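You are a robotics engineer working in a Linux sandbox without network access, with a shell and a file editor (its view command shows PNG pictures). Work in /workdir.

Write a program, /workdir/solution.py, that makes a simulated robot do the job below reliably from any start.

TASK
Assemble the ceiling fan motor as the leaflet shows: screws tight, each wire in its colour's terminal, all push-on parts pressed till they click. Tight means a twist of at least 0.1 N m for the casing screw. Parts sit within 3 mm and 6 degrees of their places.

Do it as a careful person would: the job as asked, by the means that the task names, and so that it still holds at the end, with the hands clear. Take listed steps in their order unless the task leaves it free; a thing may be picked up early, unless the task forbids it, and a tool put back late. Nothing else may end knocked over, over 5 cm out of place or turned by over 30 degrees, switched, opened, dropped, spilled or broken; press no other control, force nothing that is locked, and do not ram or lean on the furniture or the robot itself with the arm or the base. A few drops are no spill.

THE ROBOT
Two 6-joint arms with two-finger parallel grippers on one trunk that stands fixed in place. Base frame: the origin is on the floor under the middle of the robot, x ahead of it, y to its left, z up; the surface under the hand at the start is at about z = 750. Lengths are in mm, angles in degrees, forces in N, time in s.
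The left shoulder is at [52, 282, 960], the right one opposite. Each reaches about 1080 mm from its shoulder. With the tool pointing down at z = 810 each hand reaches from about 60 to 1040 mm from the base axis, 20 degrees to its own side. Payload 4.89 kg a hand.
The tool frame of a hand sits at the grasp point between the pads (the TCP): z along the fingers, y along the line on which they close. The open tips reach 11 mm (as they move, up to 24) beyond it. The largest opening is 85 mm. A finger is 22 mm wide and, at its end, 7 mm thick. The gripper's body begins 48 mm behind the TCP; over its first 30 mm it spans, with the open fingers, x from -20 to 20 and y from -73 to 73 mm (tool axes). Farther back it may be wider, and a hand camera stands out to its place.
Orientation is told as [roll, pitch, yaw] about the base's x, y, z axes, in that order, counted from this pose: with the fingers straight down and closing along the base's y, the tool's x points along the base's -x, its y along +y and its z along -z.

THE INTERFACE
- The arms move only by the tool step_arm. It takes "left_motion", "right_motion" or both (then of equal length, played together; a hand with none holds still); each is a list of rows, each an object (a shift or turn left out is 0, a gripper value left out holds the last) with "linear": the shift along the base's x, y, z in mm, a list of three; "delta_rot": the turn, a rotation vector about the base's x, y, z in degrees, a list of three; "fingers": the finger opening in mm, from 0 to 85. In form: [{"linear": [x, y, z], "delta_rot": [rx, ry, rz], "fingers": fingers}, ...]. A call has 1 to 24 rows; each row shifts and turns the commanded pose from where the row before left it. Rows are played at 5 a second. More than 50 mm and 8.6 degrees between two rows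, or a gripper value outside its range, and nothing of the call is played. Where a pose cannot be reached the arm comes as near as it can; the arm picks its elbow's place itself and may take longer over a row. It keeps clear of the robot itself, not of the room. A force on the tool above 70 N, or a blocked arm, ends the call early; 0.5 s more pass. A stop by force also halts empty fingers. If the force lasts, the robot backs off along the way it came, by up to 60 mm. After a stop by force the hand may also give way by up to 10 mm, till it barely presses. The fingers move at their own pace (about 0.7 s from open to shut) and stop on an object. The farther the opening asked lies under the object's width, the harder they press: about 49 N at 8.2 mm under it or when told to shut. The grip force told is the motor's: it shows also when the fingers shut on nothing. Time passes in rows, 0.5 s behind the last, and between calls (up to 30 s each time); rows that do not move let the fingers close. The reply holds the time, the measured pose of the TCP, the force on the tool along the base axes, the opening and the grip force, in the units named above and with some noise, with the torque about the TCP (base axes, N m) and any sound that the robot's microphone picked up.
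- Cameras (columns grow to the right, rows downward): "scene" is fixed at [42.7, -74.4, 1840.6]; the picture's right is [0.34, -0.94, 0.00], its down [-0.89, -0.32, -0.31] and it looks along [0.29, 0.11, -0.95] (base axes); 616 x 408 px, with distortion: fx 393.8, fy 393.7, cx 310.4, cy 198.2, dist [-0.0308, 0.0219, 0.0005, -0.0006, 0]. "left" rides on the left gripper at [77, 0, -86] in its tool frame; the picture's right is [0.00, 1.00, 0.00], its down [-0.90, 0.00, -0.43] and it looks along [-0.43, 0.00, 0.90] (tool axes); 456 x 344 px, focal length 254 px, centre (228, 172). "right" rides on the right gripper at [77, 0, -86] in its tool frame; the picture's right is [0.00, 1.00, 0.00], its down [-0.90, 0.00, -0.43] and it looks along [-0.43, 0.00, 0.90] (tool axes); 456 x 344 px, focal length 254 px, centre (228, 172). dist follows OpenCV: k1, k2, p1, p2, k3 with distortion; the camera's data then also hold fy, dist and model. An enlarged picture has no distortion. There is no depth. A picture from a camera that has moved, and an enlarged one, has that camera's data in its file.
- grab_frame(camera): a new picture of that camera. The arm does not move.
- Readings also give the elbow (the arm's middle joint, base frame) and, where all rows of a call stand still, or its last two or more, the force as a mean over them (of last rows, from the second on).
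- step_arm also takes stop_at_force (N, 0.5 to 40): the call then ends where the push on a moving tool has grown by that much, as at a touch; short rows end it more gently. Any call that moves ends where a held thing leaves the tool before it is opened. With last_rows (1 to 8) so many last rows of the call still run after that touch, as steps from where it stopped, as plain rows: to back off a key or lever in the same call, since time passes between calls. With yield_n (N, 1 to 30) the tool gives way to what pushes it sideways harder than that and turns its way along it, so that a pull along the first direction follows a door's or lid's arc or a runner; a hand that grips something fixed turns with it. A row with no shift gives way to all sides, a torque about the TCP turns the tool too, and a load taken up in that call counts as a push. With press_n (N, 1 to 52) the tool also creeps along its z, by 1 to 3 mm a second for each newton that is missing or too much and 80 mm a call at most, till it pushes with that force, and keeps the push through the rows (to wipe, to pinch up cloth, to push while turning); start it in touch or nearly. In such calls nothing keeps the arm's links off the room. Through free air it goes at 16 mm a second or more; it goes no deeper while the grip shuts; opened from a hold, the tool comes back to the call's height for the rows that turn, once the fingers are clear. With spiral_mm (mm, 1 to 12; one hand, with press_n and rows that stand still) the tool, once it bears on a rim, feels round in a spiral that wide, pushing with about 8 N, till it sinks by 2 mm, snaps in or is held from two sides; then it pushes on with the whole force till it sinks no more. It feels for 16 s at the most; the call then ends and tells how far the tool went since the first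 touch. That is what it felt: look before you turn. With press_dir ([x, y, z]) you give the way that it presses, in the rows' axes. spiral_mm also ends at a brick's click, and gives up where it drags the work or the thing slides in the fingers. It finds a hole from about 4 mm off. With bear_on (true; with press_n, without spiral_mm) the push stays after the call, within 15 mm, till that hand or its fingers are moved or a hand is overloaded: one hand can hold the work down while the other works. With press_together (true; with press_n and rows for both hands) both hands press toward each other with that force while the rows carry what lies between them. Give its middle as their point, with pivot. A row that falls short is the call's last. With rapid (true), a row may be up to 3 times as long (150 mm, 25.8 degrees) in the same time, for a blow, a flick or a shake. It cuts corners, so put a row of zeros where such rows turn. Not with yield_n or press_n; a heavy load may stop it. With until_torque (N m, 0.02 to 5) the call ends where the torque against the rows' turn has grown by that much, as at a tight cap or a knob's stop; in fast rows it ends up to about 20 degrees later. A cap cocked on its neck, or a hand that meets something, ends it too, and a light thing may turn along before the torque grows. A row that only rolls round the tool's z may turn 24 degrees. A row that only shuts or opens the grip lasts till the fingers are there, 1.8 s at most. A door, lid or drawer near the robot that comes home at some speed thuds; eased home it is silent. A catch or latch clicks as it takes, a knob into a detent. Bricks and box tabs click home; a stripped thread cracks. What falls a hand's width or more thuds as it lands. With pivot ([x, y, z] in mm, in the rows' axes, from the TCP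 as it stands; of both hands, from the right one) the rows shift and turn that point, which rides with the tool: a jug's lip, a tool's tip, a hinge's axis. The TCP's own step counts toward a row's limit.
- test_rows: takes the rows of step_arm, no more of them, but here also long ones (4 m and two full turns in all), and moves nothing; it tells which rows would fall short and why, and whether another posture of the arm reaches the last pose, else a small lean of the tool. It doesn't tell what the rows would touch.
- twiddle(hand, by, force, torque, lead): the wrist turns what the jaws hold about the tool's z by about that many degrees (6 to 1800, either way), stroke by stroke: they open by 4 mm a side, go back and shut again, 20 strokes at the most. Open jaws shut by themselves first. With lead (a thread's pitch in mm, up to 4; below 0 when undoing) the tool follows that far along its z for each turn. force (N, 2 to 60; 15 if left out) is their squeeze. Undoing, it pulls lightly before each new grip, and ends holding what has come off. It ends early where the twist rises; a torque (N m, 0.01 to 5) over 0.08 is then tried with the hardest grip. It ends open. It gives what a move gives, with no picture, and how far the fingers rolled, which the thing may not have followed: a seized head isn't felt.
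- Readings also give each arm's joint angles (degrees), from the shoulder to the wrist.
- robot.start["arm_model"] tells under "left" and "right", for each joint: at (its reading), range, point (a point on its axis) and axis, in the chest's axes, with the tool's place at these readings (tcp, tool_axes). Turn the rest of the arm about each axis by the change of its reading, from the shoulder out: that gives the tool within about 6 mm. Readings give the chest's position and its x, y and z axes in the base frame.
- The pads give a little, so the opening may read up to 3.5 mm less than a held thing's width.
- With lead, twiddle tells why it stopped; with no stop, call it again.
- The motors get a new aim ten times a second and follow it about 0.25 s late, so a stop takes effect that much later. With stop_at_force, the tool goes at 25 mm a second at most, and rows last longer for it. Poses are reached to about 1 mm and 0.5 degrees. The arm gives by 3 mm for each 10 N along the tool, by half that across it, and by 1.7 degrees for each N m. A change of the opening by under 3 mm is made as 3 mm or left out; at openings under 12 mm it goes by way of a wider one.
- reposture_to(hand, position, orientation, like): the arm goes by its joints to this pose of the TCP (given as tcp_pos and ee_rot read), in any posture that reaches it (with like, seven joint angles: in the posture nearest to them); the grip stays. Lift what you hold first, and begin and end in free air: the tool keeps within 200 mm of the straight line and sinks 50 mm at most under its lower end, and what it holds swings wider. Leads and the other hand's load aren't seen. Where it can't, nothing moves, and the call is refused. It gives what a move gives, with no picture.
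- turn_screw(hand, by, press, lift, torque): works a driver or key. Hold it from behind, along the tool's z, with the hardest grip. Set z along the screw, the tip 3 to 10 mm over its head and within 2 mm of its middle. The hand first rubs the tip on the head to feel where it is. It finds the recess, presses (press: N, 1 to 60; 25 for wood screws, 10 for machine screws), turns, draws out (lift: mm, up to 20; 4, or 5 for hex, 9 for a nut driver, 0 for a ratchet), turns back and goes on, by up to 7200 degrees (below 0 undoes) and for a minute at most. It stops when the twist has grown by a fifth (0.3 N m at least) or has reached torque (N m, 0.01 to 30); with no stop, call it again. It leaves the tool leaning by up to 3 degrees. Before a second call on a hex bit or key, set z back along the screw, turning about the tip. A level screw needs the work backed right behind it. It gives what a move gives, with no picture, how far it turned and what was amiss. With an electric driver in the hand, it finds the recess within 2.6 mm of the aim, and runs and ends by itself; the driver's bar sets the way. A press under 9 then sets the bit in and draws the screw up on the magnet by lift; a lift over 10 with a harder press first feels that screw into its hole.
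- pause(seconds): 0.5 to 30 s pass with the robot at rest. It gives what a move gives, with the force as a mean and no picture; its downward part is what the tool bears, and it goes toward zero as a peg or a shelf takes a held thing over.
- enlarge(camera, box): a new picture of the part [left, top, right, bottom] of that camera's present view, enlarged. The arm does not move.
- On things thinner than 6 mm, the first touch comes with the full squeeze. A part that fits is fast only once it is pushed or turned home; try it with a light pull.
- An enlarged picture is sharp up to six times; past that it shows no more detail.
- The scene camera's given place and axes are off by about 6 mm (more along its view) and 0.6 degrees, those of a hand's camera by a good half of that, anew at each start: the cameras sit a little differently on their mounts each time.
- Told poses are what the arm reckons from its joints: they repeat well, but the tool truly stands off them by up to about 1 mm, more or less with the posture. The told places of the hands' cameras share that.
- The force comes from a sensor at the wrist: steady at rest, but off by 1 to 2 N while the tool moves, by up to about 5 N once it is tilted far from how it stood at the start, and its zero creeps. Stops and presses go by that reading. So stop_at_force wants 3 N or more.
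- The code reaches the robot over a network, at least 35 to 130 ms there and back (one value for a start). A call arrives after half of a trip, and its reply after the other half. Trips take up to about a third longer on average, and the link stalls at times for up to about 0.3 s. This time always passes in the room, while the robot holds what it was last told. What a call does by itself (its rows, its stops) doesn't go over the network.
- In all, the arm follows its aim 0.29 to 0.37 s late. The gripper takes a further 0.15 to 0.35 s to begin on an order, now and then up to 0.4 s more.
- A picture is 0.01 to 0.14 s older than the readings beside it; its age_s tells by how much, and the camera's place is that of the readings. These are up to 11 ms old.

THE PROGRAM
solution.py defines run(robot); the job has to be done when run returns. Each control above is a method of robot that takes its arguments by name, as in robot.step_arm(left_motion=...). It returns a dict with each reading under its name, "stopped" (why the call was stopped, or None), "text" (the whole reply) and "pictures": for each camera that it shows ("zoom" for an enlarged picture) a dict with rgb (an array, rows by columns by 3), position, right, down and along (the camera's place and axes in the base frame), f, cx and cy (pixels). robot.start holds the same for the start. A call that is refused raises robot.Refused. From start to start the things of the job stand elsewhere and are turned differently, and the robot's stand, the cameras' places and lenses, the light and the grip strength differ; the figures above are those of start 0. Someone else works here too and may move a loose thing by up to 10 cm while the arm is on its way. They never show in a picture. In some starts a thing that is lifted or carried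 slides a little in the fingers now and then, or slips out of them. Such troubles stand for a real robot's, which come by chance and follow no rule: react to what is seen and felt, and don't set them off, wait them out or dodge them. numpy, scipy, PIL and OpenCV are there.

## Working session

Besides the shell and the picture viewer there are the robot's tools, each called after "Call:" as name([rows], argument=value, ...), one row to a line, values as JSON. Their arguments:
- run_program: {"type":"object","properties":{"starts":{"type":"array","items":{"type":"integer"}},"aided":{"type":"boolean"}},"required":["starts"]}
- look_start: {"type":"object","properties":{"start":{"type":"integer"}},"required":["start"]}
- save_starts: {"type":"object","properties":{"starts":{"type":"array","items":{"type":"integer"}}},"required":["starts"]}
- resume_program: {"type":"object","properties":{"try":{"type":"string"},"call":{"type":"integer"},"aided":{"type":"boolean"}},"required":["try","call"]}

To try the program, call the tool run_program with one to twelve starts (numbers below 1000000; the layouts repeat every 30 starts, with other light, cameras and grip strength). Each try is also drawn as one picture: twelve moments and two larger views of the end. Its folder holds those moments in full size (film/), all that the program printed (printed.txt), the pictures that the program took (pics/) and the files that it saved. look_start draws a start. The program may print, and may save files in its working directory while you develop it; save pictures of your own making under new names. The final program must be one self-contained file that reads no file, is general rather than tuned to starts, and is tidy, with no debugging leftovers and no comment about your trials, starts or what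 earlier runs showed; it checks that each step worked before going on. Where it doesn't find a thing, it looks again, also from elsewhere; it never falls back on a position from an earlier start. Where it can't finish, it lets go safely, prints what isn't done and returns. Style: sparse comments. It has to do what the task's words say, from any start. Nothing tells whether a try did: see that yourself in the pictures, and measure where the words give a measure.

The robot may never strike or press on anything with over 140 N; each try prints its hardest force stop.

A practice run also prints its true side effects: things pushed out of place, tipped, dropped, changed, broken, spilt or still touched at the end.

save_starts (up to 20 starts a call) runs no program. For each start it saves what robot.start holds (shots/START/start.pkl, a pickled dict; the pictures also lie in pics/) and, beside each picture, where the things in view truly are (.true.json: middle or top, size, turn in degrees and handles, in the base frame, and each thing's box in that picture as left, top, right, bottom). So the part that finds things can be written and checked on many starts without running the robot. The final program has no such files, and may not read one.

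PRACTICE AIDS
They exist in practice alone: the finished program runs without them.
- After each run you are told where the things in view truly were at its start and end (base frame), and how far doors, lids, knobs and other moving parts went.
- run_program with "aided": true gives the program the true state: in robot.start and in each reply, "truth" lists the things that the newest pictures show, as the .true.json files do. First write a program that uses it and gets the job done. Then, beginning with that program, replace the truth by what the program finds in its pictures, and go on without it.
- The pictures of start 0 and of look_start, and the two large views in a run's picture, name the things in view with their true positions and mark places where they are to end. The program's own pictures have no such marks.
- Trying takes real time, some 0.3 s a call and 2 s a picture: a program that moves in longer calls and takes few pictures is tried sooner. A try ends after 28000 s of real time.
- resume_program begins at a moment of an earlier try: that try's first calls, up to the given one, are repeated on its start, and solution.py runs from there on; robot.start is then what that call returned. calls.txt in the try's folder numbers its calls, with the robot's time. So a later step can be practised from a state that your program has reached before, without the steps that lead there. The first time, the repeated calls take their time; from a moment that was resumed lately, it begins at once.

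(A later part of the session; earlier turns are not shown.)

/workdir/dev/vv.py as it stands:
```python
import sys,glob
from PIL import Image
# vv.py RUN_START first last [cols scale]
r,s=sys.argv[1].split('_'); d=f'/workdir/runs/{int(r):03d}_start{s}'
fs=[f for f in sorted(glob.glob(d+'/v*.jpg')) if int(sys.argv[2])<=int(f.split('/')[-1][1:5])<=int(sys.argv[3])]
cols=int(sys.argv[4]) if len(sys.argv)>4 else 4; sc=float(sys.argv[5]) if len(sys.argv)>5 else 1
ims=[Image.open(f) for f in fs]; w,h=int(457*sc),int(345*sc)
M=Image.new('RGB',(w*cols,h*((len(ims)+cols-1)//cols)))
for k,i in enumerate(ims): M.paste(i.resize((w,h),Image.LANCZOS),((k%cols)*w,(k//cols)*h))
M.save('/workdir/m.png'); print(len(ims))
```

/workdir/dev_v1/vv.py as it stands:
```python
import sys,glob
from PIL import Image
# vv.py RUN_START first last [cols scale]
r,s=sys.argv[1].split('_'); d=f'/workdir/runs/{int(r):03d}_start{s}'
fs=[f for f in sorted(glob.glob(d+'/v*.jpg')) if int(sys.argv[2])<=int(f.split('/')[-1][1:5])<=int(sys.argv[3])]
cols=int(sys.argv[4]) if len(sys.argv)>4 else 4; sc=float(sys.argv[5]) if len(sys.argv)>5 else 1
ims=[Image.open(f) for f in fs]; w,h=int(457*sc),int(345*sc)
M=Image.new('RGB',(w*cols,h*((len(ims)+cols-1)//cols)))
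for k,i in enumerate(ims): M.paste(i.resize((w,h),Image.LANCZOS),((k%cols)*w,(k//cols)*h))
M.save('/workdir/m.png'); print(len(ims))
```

```bash
cd /workdir && cat dev/core.py
```

```text
import re
from dataclasses import dataclass, replace
from typing import Callable

import cv2
import numpy as np
from scipy.optimize import least_squares
from scipy.spatial.transform import Rotation

UP = np.array([0.0, 0.0, 1.0])
DOWNWARD = np.diag([-1.0, 1.0, -1.0])

# Bounds on the logarithms of red over green, blue over green, and brightness against the picture's.
COLOURS = {
    "red": ((0.35, 9), (-0.35, 9), (-9, 9)),
    "blue": ((-9, 0), (0.24, 9), (-9, 9)),
    "brass": ((-0.2, 0.4), (-9, -0.12), (-9, 9)),
    "copper": ((0.3, 9), (-9, -0.25), (-9, 9)),
    "grey": ((-0.15, 0.13), (-0.18, 0.2), (-1.0, 9)),
    "black": ((-0.25, 0.25), (-0.3, 0.25), (-9, -0.4)),
}


def vec(*values):
    return np.array(values, float)


def unit(v):
    return np.asarray(v, float) / np.linalg.norm(v)


def turn(rotvec):
    return Rotation.from_rotvec(np.radians(rotvec)).as_matrix()


def turn_y(deg):
    return turn([0, deg, 0])


def turn_z(deg):
    return turn([0, 0, deg])


def rotvec(matrix):
    return np.degrees(Rotation.from_matrix(matrix).as_rotvec())


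def turn_onto(a, b):
    """The smallest rotation that takes direction a to direction b."""
    axis = np.cross(unit(a), unit(b))
    size = np.linalg.norm(axis)
    return turn(axis / max(size, 1e-9) * np.degrees(np.arctan2(size, unit(a) @ unit(b))))


def wrap(deg, period=360.0):
    return (deg + period / 2) % period - period / 2


def bearing(v):
    return float(np.degrees(np.arctan2(v[1], v[0])))


def heading(deg):
    return vec(np.cos(np.radians(deg)), np.sin(np.radians(deg)), 0)


def flat(v):
    return float(np.hypot(v[0], v[1]))


class View:
    """A picture with its camera; mount is the camera's correction (shift, turn) in its own axes."""

    def __init__(self, picture, mount=np.zeros(6), offset=np.zeros(3)):
        self.rgb = np.asarray(picture["rgb"], np.float32)[..., :3]
        self.told = (np.array(picture["position"], float) + offset,
                     np.array([picture["right"], picture["down"], picture["along"]], float).T)
        self.f = float(picture["f"])
        self.centre = vec(picture["cx"], picture["cy"]) - 0.5
        self.size = vec(self.rgb.shape[1], self.rgb.shape[0])
        self.log = np.log(cv2.GaussianBlur(self.rgb, (0, 0), 0.8) + 12)
        self.eye = self.told[0] + self.told[1] @ mount[:3]
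        self.axes = self.told[1] @ turn(mount[3:])
        self.cache = {}

    def rebase(self, frame):
        self.eye, self.axes = frame.local(self.eye), frame.axes.T @ self.axes
        return self

    def blurred(self, sigma):
        sigma = round(2 * sigma) / 2
        if sigma not in self.cache:
            self.cache[sigma] = cv2.GaussianBlur(self.log, (0, 0), sigma) if sigma > 0.9 else self.log
        return self.cache[sigma]

    def mask(self, colour):
        if colour not in self.cache:
            red, green, blue = np.moveaxis(self.log, 2, 0)
            tones = np.dstack([red - green, blue - green, green - np.percentile(green, 65)])
            low, high = np.array(COLOURS[colour]).T
            self.cache[colour] = np.all((tones > low) & (tones < high), axis=2).astype(np.float32)
        return self.cache[colour]

    def project(self, points):
        local = (np.asarray(points, float) - self.eye) @ self.axes
        return self.f * local[..., :2] / np.maximum(local[..., 2:], 1.0) + self.centre

    def ray(self, pixel):
        return unit(self.axes @ np.append((np.asarray(pixel) - self.centre) / self.f, 1))

    def on_level(self, pixel, z):
        ray = self.ray(pixel)
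        return self.eye + ray * (z - self.eye[2]) / ray[2]

    def scale(self, point):
        return self.f / np.linalg.norm(point - self.eye)

    def inside(self, pixels, margin=2):
        return np.all((pixels >= margin) & (pixels <= self.size - 1 - margin), axis=-1)

    def sample(self, image, pixels):
        grid = np.asarray(pixels, np.float32)
        grid = grid[None] if grid.ndim == 2 else grid
        out = cv2.remap(image, grid[..., 0], grid[..., 1], cv2.INTER_LINEAR, borderMode=cv2.BORDER_REPLICATE)
        return out[0] if np.ndim(pixels) == 2 else out


class Pose:
    def __init__(self, at, axes=np.eye(3)):
        self.at, self.axes = np.array(at, float), np.array(axes, float)

    @property
    def axis(self):
        return self.axes[:, 2]

    @property
    def tilt(self):
        return float(np.degrees(np.arccos(np.clip(self.axes[2, 2], -1, 1))))

    @property
    def yaw(self):
        return bearing((turn_onto(self.axis, UP) @ self.axes)[:, 0])

    def point(self, *local):
        return self.at + self.axes @ vec(*local)

    def local(self, point):
        return self.axes.T @ (point - self.at)

    def edges(self, edges):
        return np.hstack([edges[:, :3] @ self.axes.T + self.at, edges[:, 3:] @ self.axes.T])

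    def shifted(self, shift):
        return Pose(self.at + shift, self.axes)

    def nudged(self, change):
        return Pose(self.at + change[:3], turn(change[3:]) @ self.axes)

    def inverse(self):
        return Pose(-self.axes.T @ self.at, self.axes.T)

    def __matmul__(self, other):
        return Pose(self.point(*other.at), self.axes @ other.axes)


# A shape maps the eye's place to the edges seen from there: rows of point and tangent, in the part's axes.

def rim(radius, z=0.0, count=60, arc=(0, 360), at=(0, 0)):
    a = np.radians(arc[0] + (np.arange(count) + 0.5) * (arc[1] - arc[0]) / count)
    c, s, zero = np.cos(a), np.sin(a), np.zeros(count)
    return np.stack([at[0] + radius * c, at[1] + radius * s, z + zero, -s, c, zero], 1)


def line(a, b, count=12):
    a, b = np.asarray(a, float), np.asarray(b, float)
    t = (np.arange(count)[:, None] + 0.5) / count
    return np.hstack([a + t * (b - a), np.tile(unit(b - a), (count, 1))])


def turned(*corners, step=1.0, bands=()):
    """A solid of revolution from its (radius, z) corners, top first; bands are heights where its colour changes."""
    r, z = np.array([(0, corners[0][1]), *corners, (0, corners[-1][1])], float).T
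    dr, dz = np.diff(r), np.diff(z)
    sharp = np.abs(wrap(np.degrees(np.diff(np.arctan2(dz, dr))))) > 40
    circles = [rim(radius, height, int(np.ceil(6.3 * radius / step))) for radius, height in corners]
    strides = np.geomspace(0.4, 1.5 * (z[0] - z[-1]), 16)[:, None, None]

    def facing(points, i, eye):
        sight = eye - points
        outward = (sight[:, :2] * points[:, :2]).sum(1) / np.linalg.norm(points[:, :2], axis=1)
        return dr[i] * sight[:, 2] - dz[i] * outward > 0

    def shape(eye):
        edges = []
        for i, circle in enumerate(circles):
            above, below = facing(circle[:, :3], i, eye), facing(circle[:, :3], i + 1, eye)
            edges.append(circle[above | below if sharp[i] or z[i + 1] in bands else above ^ below])
        for i in np.flatnonzero(dz):
            cosine = (r[i] + dr[i] / dz[i] * (eye[2] - z[i])) / max(flat(eye), 1e-6)
            for side in (-1, 1) if abs(cosine) < 1 else ():
                spoke = heading(bearing(eye) + side * np.degrees(np.arccos(cosine)))
                ends = [r[k] * spoke + z[k] * UP for k in (i, i + 1)]
                edges.append(line(*ends, int(np.ceil(-dz[i] / step * flat(eye) / np.linalg.norm(eye)))))
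        edges = np.vstack(edges)
        sight = eye - edges[:, :3]
        along = edges[:, :3] + strides * sight / np.linalg.norm(sight, axis=1, keepdims=True)
        buried = np.linalg.norm(along[..., :2], axis=2) < np.interp(-along[..., 2], -z, r, 0, 0) - 0.15
        return edges[~buried.any(0)]

    return shape


def frame(low, high, z):
    corners = [(low[0], low[1], z), (high[0], low[1], z), (high[0], high[1], z), (low[0], high[1], z)]
    return np.vstack([line(a, b, int(flat(np.subtract(b, a)))) for a, b in zip(corners, corners[1:] + corners[:1])])


def fixed(*pieces):
    edges = np.vstack(pieces)
    return lambda eye: edges


def rims(*circles):
    return fixed(*[rim(radius, z) for radius, z in circles])


def joined(*shapes):
    return lambda eye: np.vstack([shape(eye) for shape in shapes])


def thrice(*pieces):
    return fixed(*[Pose(np.zeros(3), turn_z(angle)).edges(np.vstack(pieces)) for angle in (0, 120, 240)])


def trace(view, edges):
    pixels = view.project(edges[:, :3])
    along = view.project(edges[:, :3] + 0.05 * edges[:, 3:]) - pixels
    along /= np.linalg.norm(along, axis=1, keepdims=True) + 1e-12
    return pixels, np.stack([along[:, 1], -along[:, 0]], 1)


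def nearest_edges(view, edges, reach):
    """For each model point, the picture's edge within reach (pixels) across it, and how clear it is."""
    pixels, normals = trace(view, edges)
    offsets = np.arange(-np.ceil(reach) - 1.5, np.ceil(reach) + 1.6, 0.5)
    strip = view.sample(view.log, pixels[:, None] + offsets[None, :, None] * normals[:, None])
    slope = np.linalg.norm(strip[:, 2:] - strip[:, :-2], axis=2)
    offsets = offsets[1:-1]
    peak = (slope[:, 1:-1] >= slope[:, :-2]) & (slope[:, 1:-1] >= slope[:, 2:])
    merit = peak * np.sqrt(slope[:, 1:-1]) * np.exp(-(offsets[1:-1] / reach) ** 2)
    rows, best = np.arange(len(pixels)), merit.argmax(1) + 1
    before, at, after = slope[rows, best - 1], slope[rows, best], slope[rows, best + 1]
    shift = np.clip(0.25 * (after - before) / np.maximum(2 * at - before - after, 1e-6), -0.5, 0.5)
    weight = at ** 2 / (at ** 2 + 0.03 ** 2) * (merit.max(1) > 0) * view.inside(pixels)
    return pixels + (offsets[best] + shift)[:, None] * normals, normals, weight


def fit_pose(shape, guess, views, spread, reaches, start=np.zeros(6)):
    """Moves the shape onto the views' edges; spread is the trust in the guess (mm, degrees, base axes).
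    Returns the pose and, for the worst view, the share of the shape's edges that were met."""
    change, spread = np.array(start), np.asarray(spread, float)
    for reach in reaches:
        pose = guess.nudged(change)
        seen = []
        for view in views:
            edges, scale = shape(pose.local(view.eye)), view.scale(pose.at)
            window = max(2.0, reach * scale)
            seen.append((view, edges, scale, window, *nearest_edges(view, pose.edges(edges), window)))

        def misses(trial):
            moved = guess.nudged(trial)
            return [((view.project(edges[:, :3] @ moved.axes.T + moved.at) - at) * normal).sum(1) / (0.3 * window)
                    for view, edges, _, window, at, normal, _ in seen]

        clarity = np.concatenate([entry[-1] for entry in seen])
        for _ in range(4):
            miss = np.concatenate(misses(change))
            slopes = np.stack([(np.concatenate(misses(change + 0.01 * e)) - miss) / 0.01 for e in np.eye(6)], 1)
            weighted = slopes.T * (0.25 * clarity / (1 + miss ** 2))
            change -= np.linalg.solve(weighted @ slopes + np.diag(spread ** -2), weighted @ miss + change / spread ** 2)
    shares = [np.mean(weight * (np.abs(miss) * 0.3 * window < max(0.9, 0.3 * scale)))
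              for miss, (_, _, scale, window, _, _, weight) in zip(misses(change), seen)]
    return guess.nudged(change), float(min(shares))


def edge_field(log, faint=0.04, pool=0.0):
    """The edges' doubled direction as two pictures, about 1 long where an edge is clear."""
    gx, gy = [cv2.Sobel(log, cv2.CV_32F, dx, 1 - dx, scale=0.125) for dx in (1, 0)]
    xx, yy, xy = [cv2.GaussianBlur(w.sum(2), (0, 0), pool) if pool else w.sum(2) for w in (gx * gx, gy * gy, gx * gy)]
    return [wave / (xx + yy + np.float32(faint ** 2)) for wave in (xx - yy, 2 * xy)]


def likely_changes(shape, guess, view, spread, blur, count=12000):
    """The few changes of the pose, out of many scattered by spread, that suit the view's edges best."""
    edges = guess.edges(shape(guess.local(view.eye)))
    edges = edges[np.linspace(0, len(edges) - 1, 120).astype(int)]
    angle = 2 * np.arctan2(*trace(view, edges)[1].T[::-1])
    draws = np.random.default_rng(0).standard_t(4, (count, 6))
    changes = draws * spread
    turns = Rotation.from_rotvec(changes[:, 3:], degrees=True).as_matrix()
    pixels = view.project((edges[:, :3] - guess.at) @ turns.transpose(0, 2, 1) + guess.at + changes[:, None, :3])
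    cosine, sine = [view.sample(wave, pixels) for wave in edge_field(view.blurred(blur * view.scale(guess.at)))]
    score = (cosine * np.cos(angle) + sine * np.sin(angle)).mean(1) - 0.01 * np.log1p(draws ** 2).sum(1)
    best = []
    for i in np.argsort(-score)[:600]:
        if all(np.abs(pixels[i] - pixels[k]).mean() > 0.6 * blur * view.scale(guess.at) for k in best):
            best.append(i)
    return changes[best[:12]]


class Sheet:
    """A view redrawn on the xy plane of a pose, half (mm) to each side, for matching a part by edge direction."""

    def __init__(self, view, part, plane, half, grain):
        self.view, self.part, self.plane, self.grain = view, part, plane, grain
        self.middle = int(np.ceil((half + 1.2 * part.extent) / grain))
        pixels, scale = self.grid(1), view.scale(plane.at)
        valid = view.inside(pixels, 3)
        self.field = [wave * valid for wave in edge_field(view.sample(view.blurred(0.5 * grain * scale), pixels))]
        self.coloured = view.sample(view.mask(part.colour), pixels) * valid if part.colour else None
        self.distance = grain * np.hypot(*(np.indices(valid.shape) - self.middle))
        self.ripples = None
        if part.texture and scale > 4:
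            detail = view.sample(view.log - view.blurred(0.3 * scale), self.grid(3))
            self.ripples = [wave[::3, ::3] * valid for wave in edge_field(detail, 0.008, 1.5 / grain)]

    def grid(self, fine):
        x, y = np.meshgrid(*[np.arange(-self.middle * fine, self.middle * fine + 1) * self.grain / fine] * 2)
        return self.view.project(self.plane.at + np.dstack([x, y]) @ self.plane.axes[:, :2].T)

    def spot(self, row, column):
        return self.plane.point((column - self.middle) * self.grain, (row - self.middle) * self.grain, 0)

    def cast(self, points):
        eye, local = self.plane.local(self.view.eye), (points - self.plane.at) @ self.plane.axes
        return (eye[:2] + (local[:, :2] - eye[:2]) * eye[2] / (eye[2] - local[:, 2:])) / self.grain

    @staticmethod
    def gather(image, cells, weights):
        size = int(np.abs(cells).max()) + 2
        stencil = np.zeros((2 * size + 1, 2 * size + 1), np.float32)
        low, part = np.floor(cells).astype(int) + size, cells - np.floor(cells)
        for dx, dy in ((0, 0), (0, 1), (1, 0), (1, 1)):
            share = np.abs(1 - dx - part[:, 0]) * np.abs(1 - dy - part[:, 1]) / len(cells)
            np.add.at(stencil, (low[:, 1] + dy, low[:, 0] + dx), share * weights)
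        return cv2.filter2D(image, -1, stencil, borderType=cv2.BORDER_CONSTANT)

    def agreement(self, field, edges):
        cells = self.cast(edges[:, :3])
        along = self.cast(edges[:, :3] + 0.05 * edges[:, 3:]) - cells
        angle = 2 * np.arctan2(along[:, 1], along[:, 0])
        return -self.gather(field[0], cells, np.cos(angle)) - self.gather(field[1], cells, np.sin(angle))

    def match(self, pose):
        """For each cell, how well the part fits when the pose is shifted from the plane's origin to that cell."""
        eye = pose.local(self.view.eye)
        score = self.agreement(self.field, pose.edges(self.part.shape(eye)))
        if self.ripples:
            share = 0.4 * np.clip(2 * flat(eye) / np.linalg.norm(eye) - 0.8, 0, 1)
            score += share * self.agreement(self.ripples, pose.edges(self.part.texture(eye)))
        if self.coloured is not None:
            cover = self.gather(self.coloured, self.cast(pose.edges(self.part.flesh)[:, :3]), 1.0)
            score *= np.clip(0.2 + 1.3 * cover, 0, 1)
        return score

    def best(self, pose, radius):
        score = np.where(self.distance <= radius, self.match(pose), -1)
        return Pose(self.spot(*np.unravel_index(score.argmax(), score.shape)), pose.axes), float(score.max())


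def search(part, guess, view, radius, grain, depths=(0.0,), turns=(0.0,), normal=UP):
    """The best match of the part within radius of the guess, trying shifts along the line of sight and turns."""
    sight = unit(guess.at - view.eye)
    hits = []
    for depth in depths:
        plane = Pose(guess.at + depth * sight, turn_onto(UP, normal))
        sheet = Sheet(view, part, plane, radius, grain)
        hits += [sheet.best(Pose(plane.at, turn(angle * normal) @ guess.axes), radius) for angle in turns]
    return max(hits, key=lambda hit: hit[1])
```

```bash
cd /workdir && cat dev/parts.py; cat dev/d17.py; python3 dev/vv.py 24_8 140 200 4
```

```text
@dataclass(eq=False)
class Part:
    """A thing's looks and measures in its own axes: z up as it is fitted, from -foot to top."""

    name: str
    shape: Callable
    radius: float
    top: float = 0.0
    foot: float = 0.0
    colour: str = None
    flesh: np.ndarray = None  # points that show the colour
    texture: Callable = None  # a shape of edges whose direction alone is sure
    period: float = 0.0  # the turn after which it looks the same; 0 if it is round
    rests: tuple = ()  # the ways it may lie: tilt, and height of its origin
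    width: float = 0.0  # between the pads
    depth: float = 0.0  # of the finger tips below its top
    aside: float = 0.0  # of its axis from the pads' middle, along the tool's x
    waist: tuple = ()  # where along it the pads go when it lies, and its width there
    squeeze: float = 99.0  # how far under its width the fingers are sent

    @property
    def extent(self):
        return max(self.radius, self.top, self.foot)

    def reaches(self, *sizes):
        return np.array(sizes) * (0.6 + self.extent / 70)

    def turns(self, tilt, grain):
        lever = self.radius if self.period else max(self.top, self.foot, self.radius) * np.sin(np.radians(tilt))
        period = self.period if self.period and not tilt else 360
        return np.linspace(0, period, max(1, int(np.radians(period) * lever / (2.6 * grain))), endpoint=False)


TABLE_DROP, TABLE_FRONT = 12.0, -235.0
BOLT_CIRCLE = 87.0
CUP_AT = vec(0, 34, 0)
TERMINAL_AT = {"red": vec(-16, -30, 0), "blue": vec(0, -30, 0), "black": vec(16, -30, 0)}
SLOTS = thrice(rim(3.7, 0, 12, (0, 180), (BOLT_CIRCLE, 2.5)), rim(3.7, 0, 12, (180, 360), (BOLT_CIRCLE, -2.5)))
SHAFT = turned((6.35, 97.8), (7.95, 95.8), (7.95, 3.3), (12.25, 3.3), (12.25, 0), step=2)


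def thread(eye):
    return np.vstack([rim(2.85, z, 3, (bearing(eye) - 45, bearing(eye) + 45)) for z in range(-9, 4)])


def round_shaft(part):
    """The part without the edges that the shaft hides."""
    def shape(eye):
        edges, toward = part.shape(eye), heading(bearing(eye))
        return edges[(edges[:, :3] @ toward > 0) | (np.abs(edges[:, :3] @ np.cross(UP, toward)) > 9)]

    return replace(part, shape=shape)


SHAFT_TOP = Part("shaft", turned((6.35, 0), (7.95, -2), (7.95, -14), step=0.7), 8, foot=14)
SCREW_HOLE = Part("screw hole", rims((2.65, 0)), 2.7)
SCREW_HEAD = Part("screw head", turned((3.6, 0), (5.46, -1.8), (5.46, -5), step=0.4), 5.5, foot=5)
BIT = Part("bit", turned((3, 15.5), (3, 4), (0.7, 0), step=0.5), 3, top=15.5, colour="black", flesh=line([0, 0, 3], [0, 0, 13]))
SEAT = Part("bearing seat", rims((19.0, 0), (17.1, 0)), 19)
CASING_RIM = Part(
    "casing rim", joined(rims((95.65, 19)), thrice(rim(7, 19, 20, at=(BOLT_CIRCLE, 0)), rim(2.65, 19, 12, at=(BOLT_CIRCLE, 0)))),
    96, top=19, foot=11, period=120)
LOWER_CASING = replace(CASING_RIM, name="lower casing", shape=joined(CASING_RIM.shape, SEAT.shape, rims((75.2, 3), (64.6, -1))))
RED_BEARING = Part("red bearing", rims((15.55, 0), (13.47, 0), (8.68, 0), (6.6, 0), (5.9, -0.75)), 16, foot=10,
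                   colour="red", flesh=rim(11, 0, 12), width=32, depth=5)
BLUE_BEARING = Part("blue bearing", rims((17.05, 0), (15, 0), (11.07, 0), (9, 0), (8.3, -0.8)), 17.5, foot=11,
                    colour="blue", flesh=rim(13, 0, 12), width=35, depth=5)
ROTOR = Part("rotor", rims((72.15, 0), (64.6, 0), (74.35, -4), (62.4, -3.5)), 74.4, foot=20.5,
             colour="grey", flesh=rim(68.5, 0, 24), width=12.4, depth=16)
STATOR = Part("stator", joined(rims((61.1, 0), (55.9, 1), (44.2, 1)), SHAFT), 61, top=97.8, foot=23.2,
              colour="copper", flesh=rim(50, 1, 40), rests=((10.5, 21),), width=16, depth=45)
SPACER = Part("spacer", joined(turned((11.4, 8.5), (11.4, -8.5)), lambda eye: rim(9.03, np.sign(eye[2]) * 8.5)), 11.4,
              top=8.5, foot=8.5, colour="brass", flesh=rim(10.2, 7, 12), rests=((90, 11.4),), width=22.8, depth=5,
              waist=(-10.5, 22.8))
UPPER_CASING = Part(
    "upper casing", joined(rims((101.25, 0), (56.9, 25.9), (21.82, 38.5), (18.13, 39.15), (9.04, 32.3)), SLOTS),
    101.3, top=39.2, foot=4.3, colour="black", flesh=rim(45, 28, 24), period=120, width=43.5, depth=8)
SCREW = Part("screw", turned((3.6, 10.3), (5.46, 8.5), (5.46, 5.3), (2.85, 5.3), (2.85, -9.3), (2, -10.4), step=0.6),
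             5.5, top=10.3, foot=10.4, colour="grey", flesh=line([0, 0, -8], [0, 0, 9], 8), rests=((80, 0), (55, 4), (30, 4)),
             texture=thread, width=11, depth=5.5, aside=-4, waist=(-9.5, 5.7))
COLLAR = Part("stop collar", rims((13, -0.6), (8.95, 0), (8.27, -1.2)), 13, foot=10,
              colour="grey", flesh=rim(11, 0, 12), width=25.5, depth=8)
HOLDER = Part(
    "terminal holder", fixed(rim(11.8, 0, 40), rim(8.07, 0, 30), *[rim(r, -0.2, 50, at=CUP_AT) for r in (16.6, 15.1)],
                             *[rim(r, -0.45, int(4 * r), at=at) for at in TERMINAL_AT.values() for r in (6.7, 3.23)],
                             frame((-24, -37), (24, -23), -1.15)),
    51, foot=18, colour="blue", flesh=rim(4.5, 0, 8, at=TERMINAL_AT["blue"]), period=360, width=23.5, depth=13)
CAPACITOR = Part("capacitor", turned((13.55, 23), (13.55, -21.1), (11.45, -23), step=1.5), 13.6, top=23, foot=23,
                 colour="grey", flesh=line([0, 0, -20], [0, 0, 20], 8), rests=((90, 13.5),), width=27, depth=17,
                 waist=(-9, 27))
WIRES = {
    colour: Part(f"{colour} wire", turned((1.4, 38.7), (1.4, 0), (2.83, 0), (3.6, -0.6), (3.6, -18), step=0.8), 3.6,
                 top=38.7, foot=28, colour=colour, flesh=line([0, 0, -14], [0, 0, 6], 8), rests=((90, 3.6),),
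                 width=7.3, depth=49, waist=(-24, 7.3))
    for colour in TERMINAL_AT}
CAP = Part("rubber cap", turned((10, 0), (11.95, -2.2), (12, -17)), 12, foot=17,
           colour="black", flesh=rim(10, -3, 12), rests=((90, 12),), width=24, depth=7, waist=(-21, 24), squeeze=3.5)
DRIVER = Part(
    "screwdriver", turned((6, 102), (12.2, 98.5), (15.6, 92), (15.8, 89), (15.8, 44), (14, 34), (12.2, 24.5), (12.6, 10),
                          (12.1, 3), (7, 0), (3, 0), (3, -86.5), (3, -98), (0.7, -102), step=2, bands=(89, 24.5, -86.5)),
    16, top=102, foot=102, colour="red", flesh=line([0, 0, 4], [0, 0, 20], 6), rests=((85.5, 11),), width=31.5,
    depth=48, waist=(16, 24.8))

# The most distinctive first: each one found rules out its place for the rest.
PARTS = [BLUE_BEARING, RED_BEARING, HOLDER, UPPER_CASING, STATOR, DRIVER, ROTOR, COLLAR, CAPACITOR, SPACER, CAP,
         *WIRES.values(), SCREW]


def postures(part):
    return ((0, part.foot), *part.rests)


def outline(part, pose):
    """Upright cylinders that hold the part: top middle and radius."""
    if part is STATOR:
        return [(pose.point(0, 0, 8), 63), (pose.point(0, 0, 50), 10), (pose.point(0, 0, part.top), 10)]
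    if part is UPPER_CASING:
        return [(pose.at, 102), (pose.point(0, 0, 27), 79), (pose.point(0, 0, part.top), 22)]
    if part is HOLDER:
        return [(pose.at, 13), (pose.point(*CUP_AT), 17), *[(pose.point(*at), 10) for at in TERMINAL_AT.values()]]
    if pose.tilt < 20:
        return [(pose.point(0, 0, part.top), part.radius)]
    heights = np.linspace(-part.foot, part.top, int((part.top + part.foot) / max(part.radius, 6)) + 2)
    sizes = np.where((heights < -5) & (part is DRIVER), 5, part.radius)
    inward = np.clip(heights, 0.5 * sizes - part.foot, part.top - 0.5 * sizes)
    return [(pose.point(0, 0, z) + size * UP, size) for z, size in zip(inward, sizes)]


def open_ground(view, board, cylinders):
    """Where the view shows the table or the board rather than one of the cylinders."""
    def paint(points, value):
        cv2.fillConvexPoly(mask, cv2.convexHull(np.clip(view.project(points), -5e3, 5e3).astype(np.int32)), value)

    mask = np.zeros(view.rgb.shape[:2], np.float32)
    below = board.local(view.eye)
    paint([board.point(np.clip(below[0] + x, TABLE_FRONT + 4, 260), np.clip(below[1] + y, -580, 580), -TABLE_DROP)
           for x in (-300, 300) for y in (-400, 400)], 1.0)
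    for top, radius in cylinders:
        if flat(top - view.eye) < 500:
            paint(np.vstack([rim(radius + 2, z, 16, at=top)[:, :3] for z in (board.at[2], top[2])]), 0.0)
    return mask


def spot(part, views, board, cylinders):
    """Places in far views that look like the part, the likeliest first."""
    grain = max(0.9, part.extent / 30)
    knots = []
    for view in views:
        scale = view.f / (view.eye[2] - board.at[2])
        window = (int(2 * min(part.extent, 3 * part.radius) * scale) + 1,) * 2
        ground = open_ground(view, board, cylinders)
        a, b = [wave * ground for wave in edge_field(view.blurred(0.5 * grain * scale))]
        roundness = cv2.blur(np.hypot(a, b), window) - np.hypot(cv2.blur(a, window), cv2.blur(b, window))
        interest = roundness * np.minimum(cv2.blur(view.mask(part.colour) * ground, window), 0.15) * ground
        for _ in range(12):
            _, value, _, pixel = cv2.minMaxLoc(interest)
            cv2.circle(interest, pixel, int(0.7 * window[0]), 0.0, -1)
            knots.append((value, view, pixel))
    found = []
    for value, view, pixel in sorted(knots, key=lambda knot: -knot[0])[:36 if part.colour == "grey" else 12]:
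        for tilt, height in postures(part) if value > 0 else ():
            guess = Pose(view.on_level(pixel, board.at[2] + height), turn_y(tilt))
            found.append(search(part, guess, view, 0.8 * part.extent + 3, grain, turns=part.turns(tilt, grain)))
    places = []
    for pose, score in sorted(found, key=lambda entry: -entry[1]):
        if score > 0.2 and board.local(pose.at)[0] > TABLE_FRONT + 2 and all(flat(pose.at - other.at) > 0.7 * part.extent + 8 for other, _ in places):
            places.append((pose, score))
    return places


def crossing(part, guess, views, radius):
    """Where the lines of sight to the part meet, and how well it matched in the worst view."""
    normal, moment, scores = np.zeros((3, 3)), np.zeros(3), []
    for view in views:
        seen, score = search(part, guess, view, radius, 0.3 + part.extent / 110, normal=unit(view.eye - guess.at) if part is BIT else UP)
        sight = unit(seen.at - view.eye)
        across = np.eye(3) - np.outer(sight, sight)
        normal, moment, scores = normal + across, moment + across @ view.eye, scores + [score]
    return np.linalg.solve(normal + 1e-3 * np.eye(3), moment + 1e-3 * guess.at), min(scores)


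def pin_down(part, guess, views, radius=5.0, play=2.0):
    """The part's pose from two views and a guess that is good to radius (mm) and play (degrees); and the fit's quality."""
    spin = play if part.period or guess.tilt > 5 else 0.01
    start = Pose(crossing(part, guess, views, radius)[0], guess.axes)
    return fit_pose(part.shape, start, views, (2, 2, 3, play, play, spin), part.reaches(2.0, 1.2, 0.7, 0.5))


def likeness(part, pose, views):
    return float(np.mean([search(part, pose, view, 0, 0.3 + part.extent / 110)[1] for view in views]))


def identify(part, views, near, level, radius):
    """The part's pose in two close views, whichever way it lies on about that level; and how well it matches."""
    grain = 0.35 + part.extent / 70
    sight = unit(near - views[0].eye)
    guesses = []
    for tilt, height in postures(part):
        plane = Pose(near + sight * (level + height - near[2]) / sight[2])
        sheets = [Sheet(view, part, plane, radius + 6, grain) for view in views]
        for angle in np.arange(0, 120, 1.5) if part.period == 120 else part.turns(tilt, grain):
            pose = Pose(plane.at, turn_z(angle) @ turn_y(tilt))
            hits = [sheet.best(pose, radius + 6 * i) for i, sheet in enumerate(sheets)]
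            guesses.append((hits[0][1] + hits[1][1], hits[0][0]))
    fits = []
    for _, pose in sorted(guesses, key=lambda guess: -guess[0])[:6]:
        for reach in (12, 2):
            pose, _ = pin_down(part, pose, views, reach, 8 if pose.tilt > 5 else 2)
        fits.append((pose, likeness(part, pose, views)))
    return max(fits, key=lambda fit: fit[1])
# survey views of a run: loads pics + state
import pickle,glob,cv2,sys,json
exec(open('/workdir/dev/util.py').read())
for f in ('core','parts','arm','setup','bench'): exec(open(f'/workdir/dev/{f}.py').read())
def runpics(run,s):
    d=f'/workdir/runs/{run:03d}_start{s}'; out=[]
    for f in sorted(glob.glob(d+'/pics/*.png'),key=lambda f:int(f.split('/')[-1].split('_')[0])):
        if f.split('/')[-1].startswith('000'): continue
        p=json.load(open(f[:-4]+'.json')); p['file']=f; out.append(p)
    return out
exec(open('/workdir/dev/dbg.py').read().replace("open('log.txt', 'w', buffering=1)","None"))
class Fitter: pass
def state(run,s,i=0):
    f=sorted(glob.glob(f'/workdir/runs/{run:03d}_start{s}/state*.txt'))[i]
    SEEN.clear(); return unplain(eval(open(f).read())[1],None)
def survey(run,s):
    j=state(run,s); P=runpics(run,s); views=[]
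    for i,p in enumerate(P[:40]):
        if round(p['f'])==254 and i>0 and round(P[i+1]['f'])>400 and len(views)<12:
            arm=j.left if 'left' in p['file'] else j.right
            for q in P[i:i+3]:
                q['rgb']=np.array(Image.open(q['file']).convert('RGB')); views.append(View(q,arm.mount,arm.offset))
    return j,views
def shot(f):
    d=pickle.load(open(f,'rb')); vs=[]
    for q in d['views']:
        rgb=cv2.imdecode(q['rgb'],1)
        v=View(dict(rgb=rgb,position=q['eye'],right=q['axes'][:,0],down=q['axes'][:,1],along=q['axes'][:,2],f=q['f'],cx=q['centre'][0]+.5,cy=q['centre'][1]+.5)); vs.append(v)
    d['views']=vs; d['pose']=d['pose'] and Pose(*d['pose']); d['file']=f
    return d
def shots(pattern,what,part):
    import re,os
    for lg in sorted(glob.glob(f'/workdir/runs/{pattern}/log.txt')):
        for l in open(lg):
            m=re.match(rf'#(\d+) t\d+ ({what}) ({part})',l)
            f=m and os.path.dirname(lg)+f'/d{int(m[1]):04d}.pkl'
            if m and os.path.exists(f): yield shot(f)
def draw(view,shape,pose,im=None):
    im=np.clip(view.rgb,0,255).astype(np.uint8).copy() if im is None else im
    for u,w in view.project(pose.edges(shape(pose.local(view.eye)))[:,:3]):
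        x,y=int(round(u)),int(round(w))
        if 0<=x<im.shape[1]-1 and 0<=y<im.shape[0]-1: im[y:y+2,x:x+2]=(0,255,0)
    return im
def sheet(ims,cols=4,sc=1.0):
    w,h=int(457*sc),int(345*sc); M=Image.new('RGB',(w*cols,h*((len(ims)+cols-1)//cols)))
    for k,i in enumerate(ims): M.paste(Image.fromarray(i).resize((w,h),Image.LANCZOS),((k%cols)*w,(k//cols)*h))
    M.save('/workdir/m.png')
14
```

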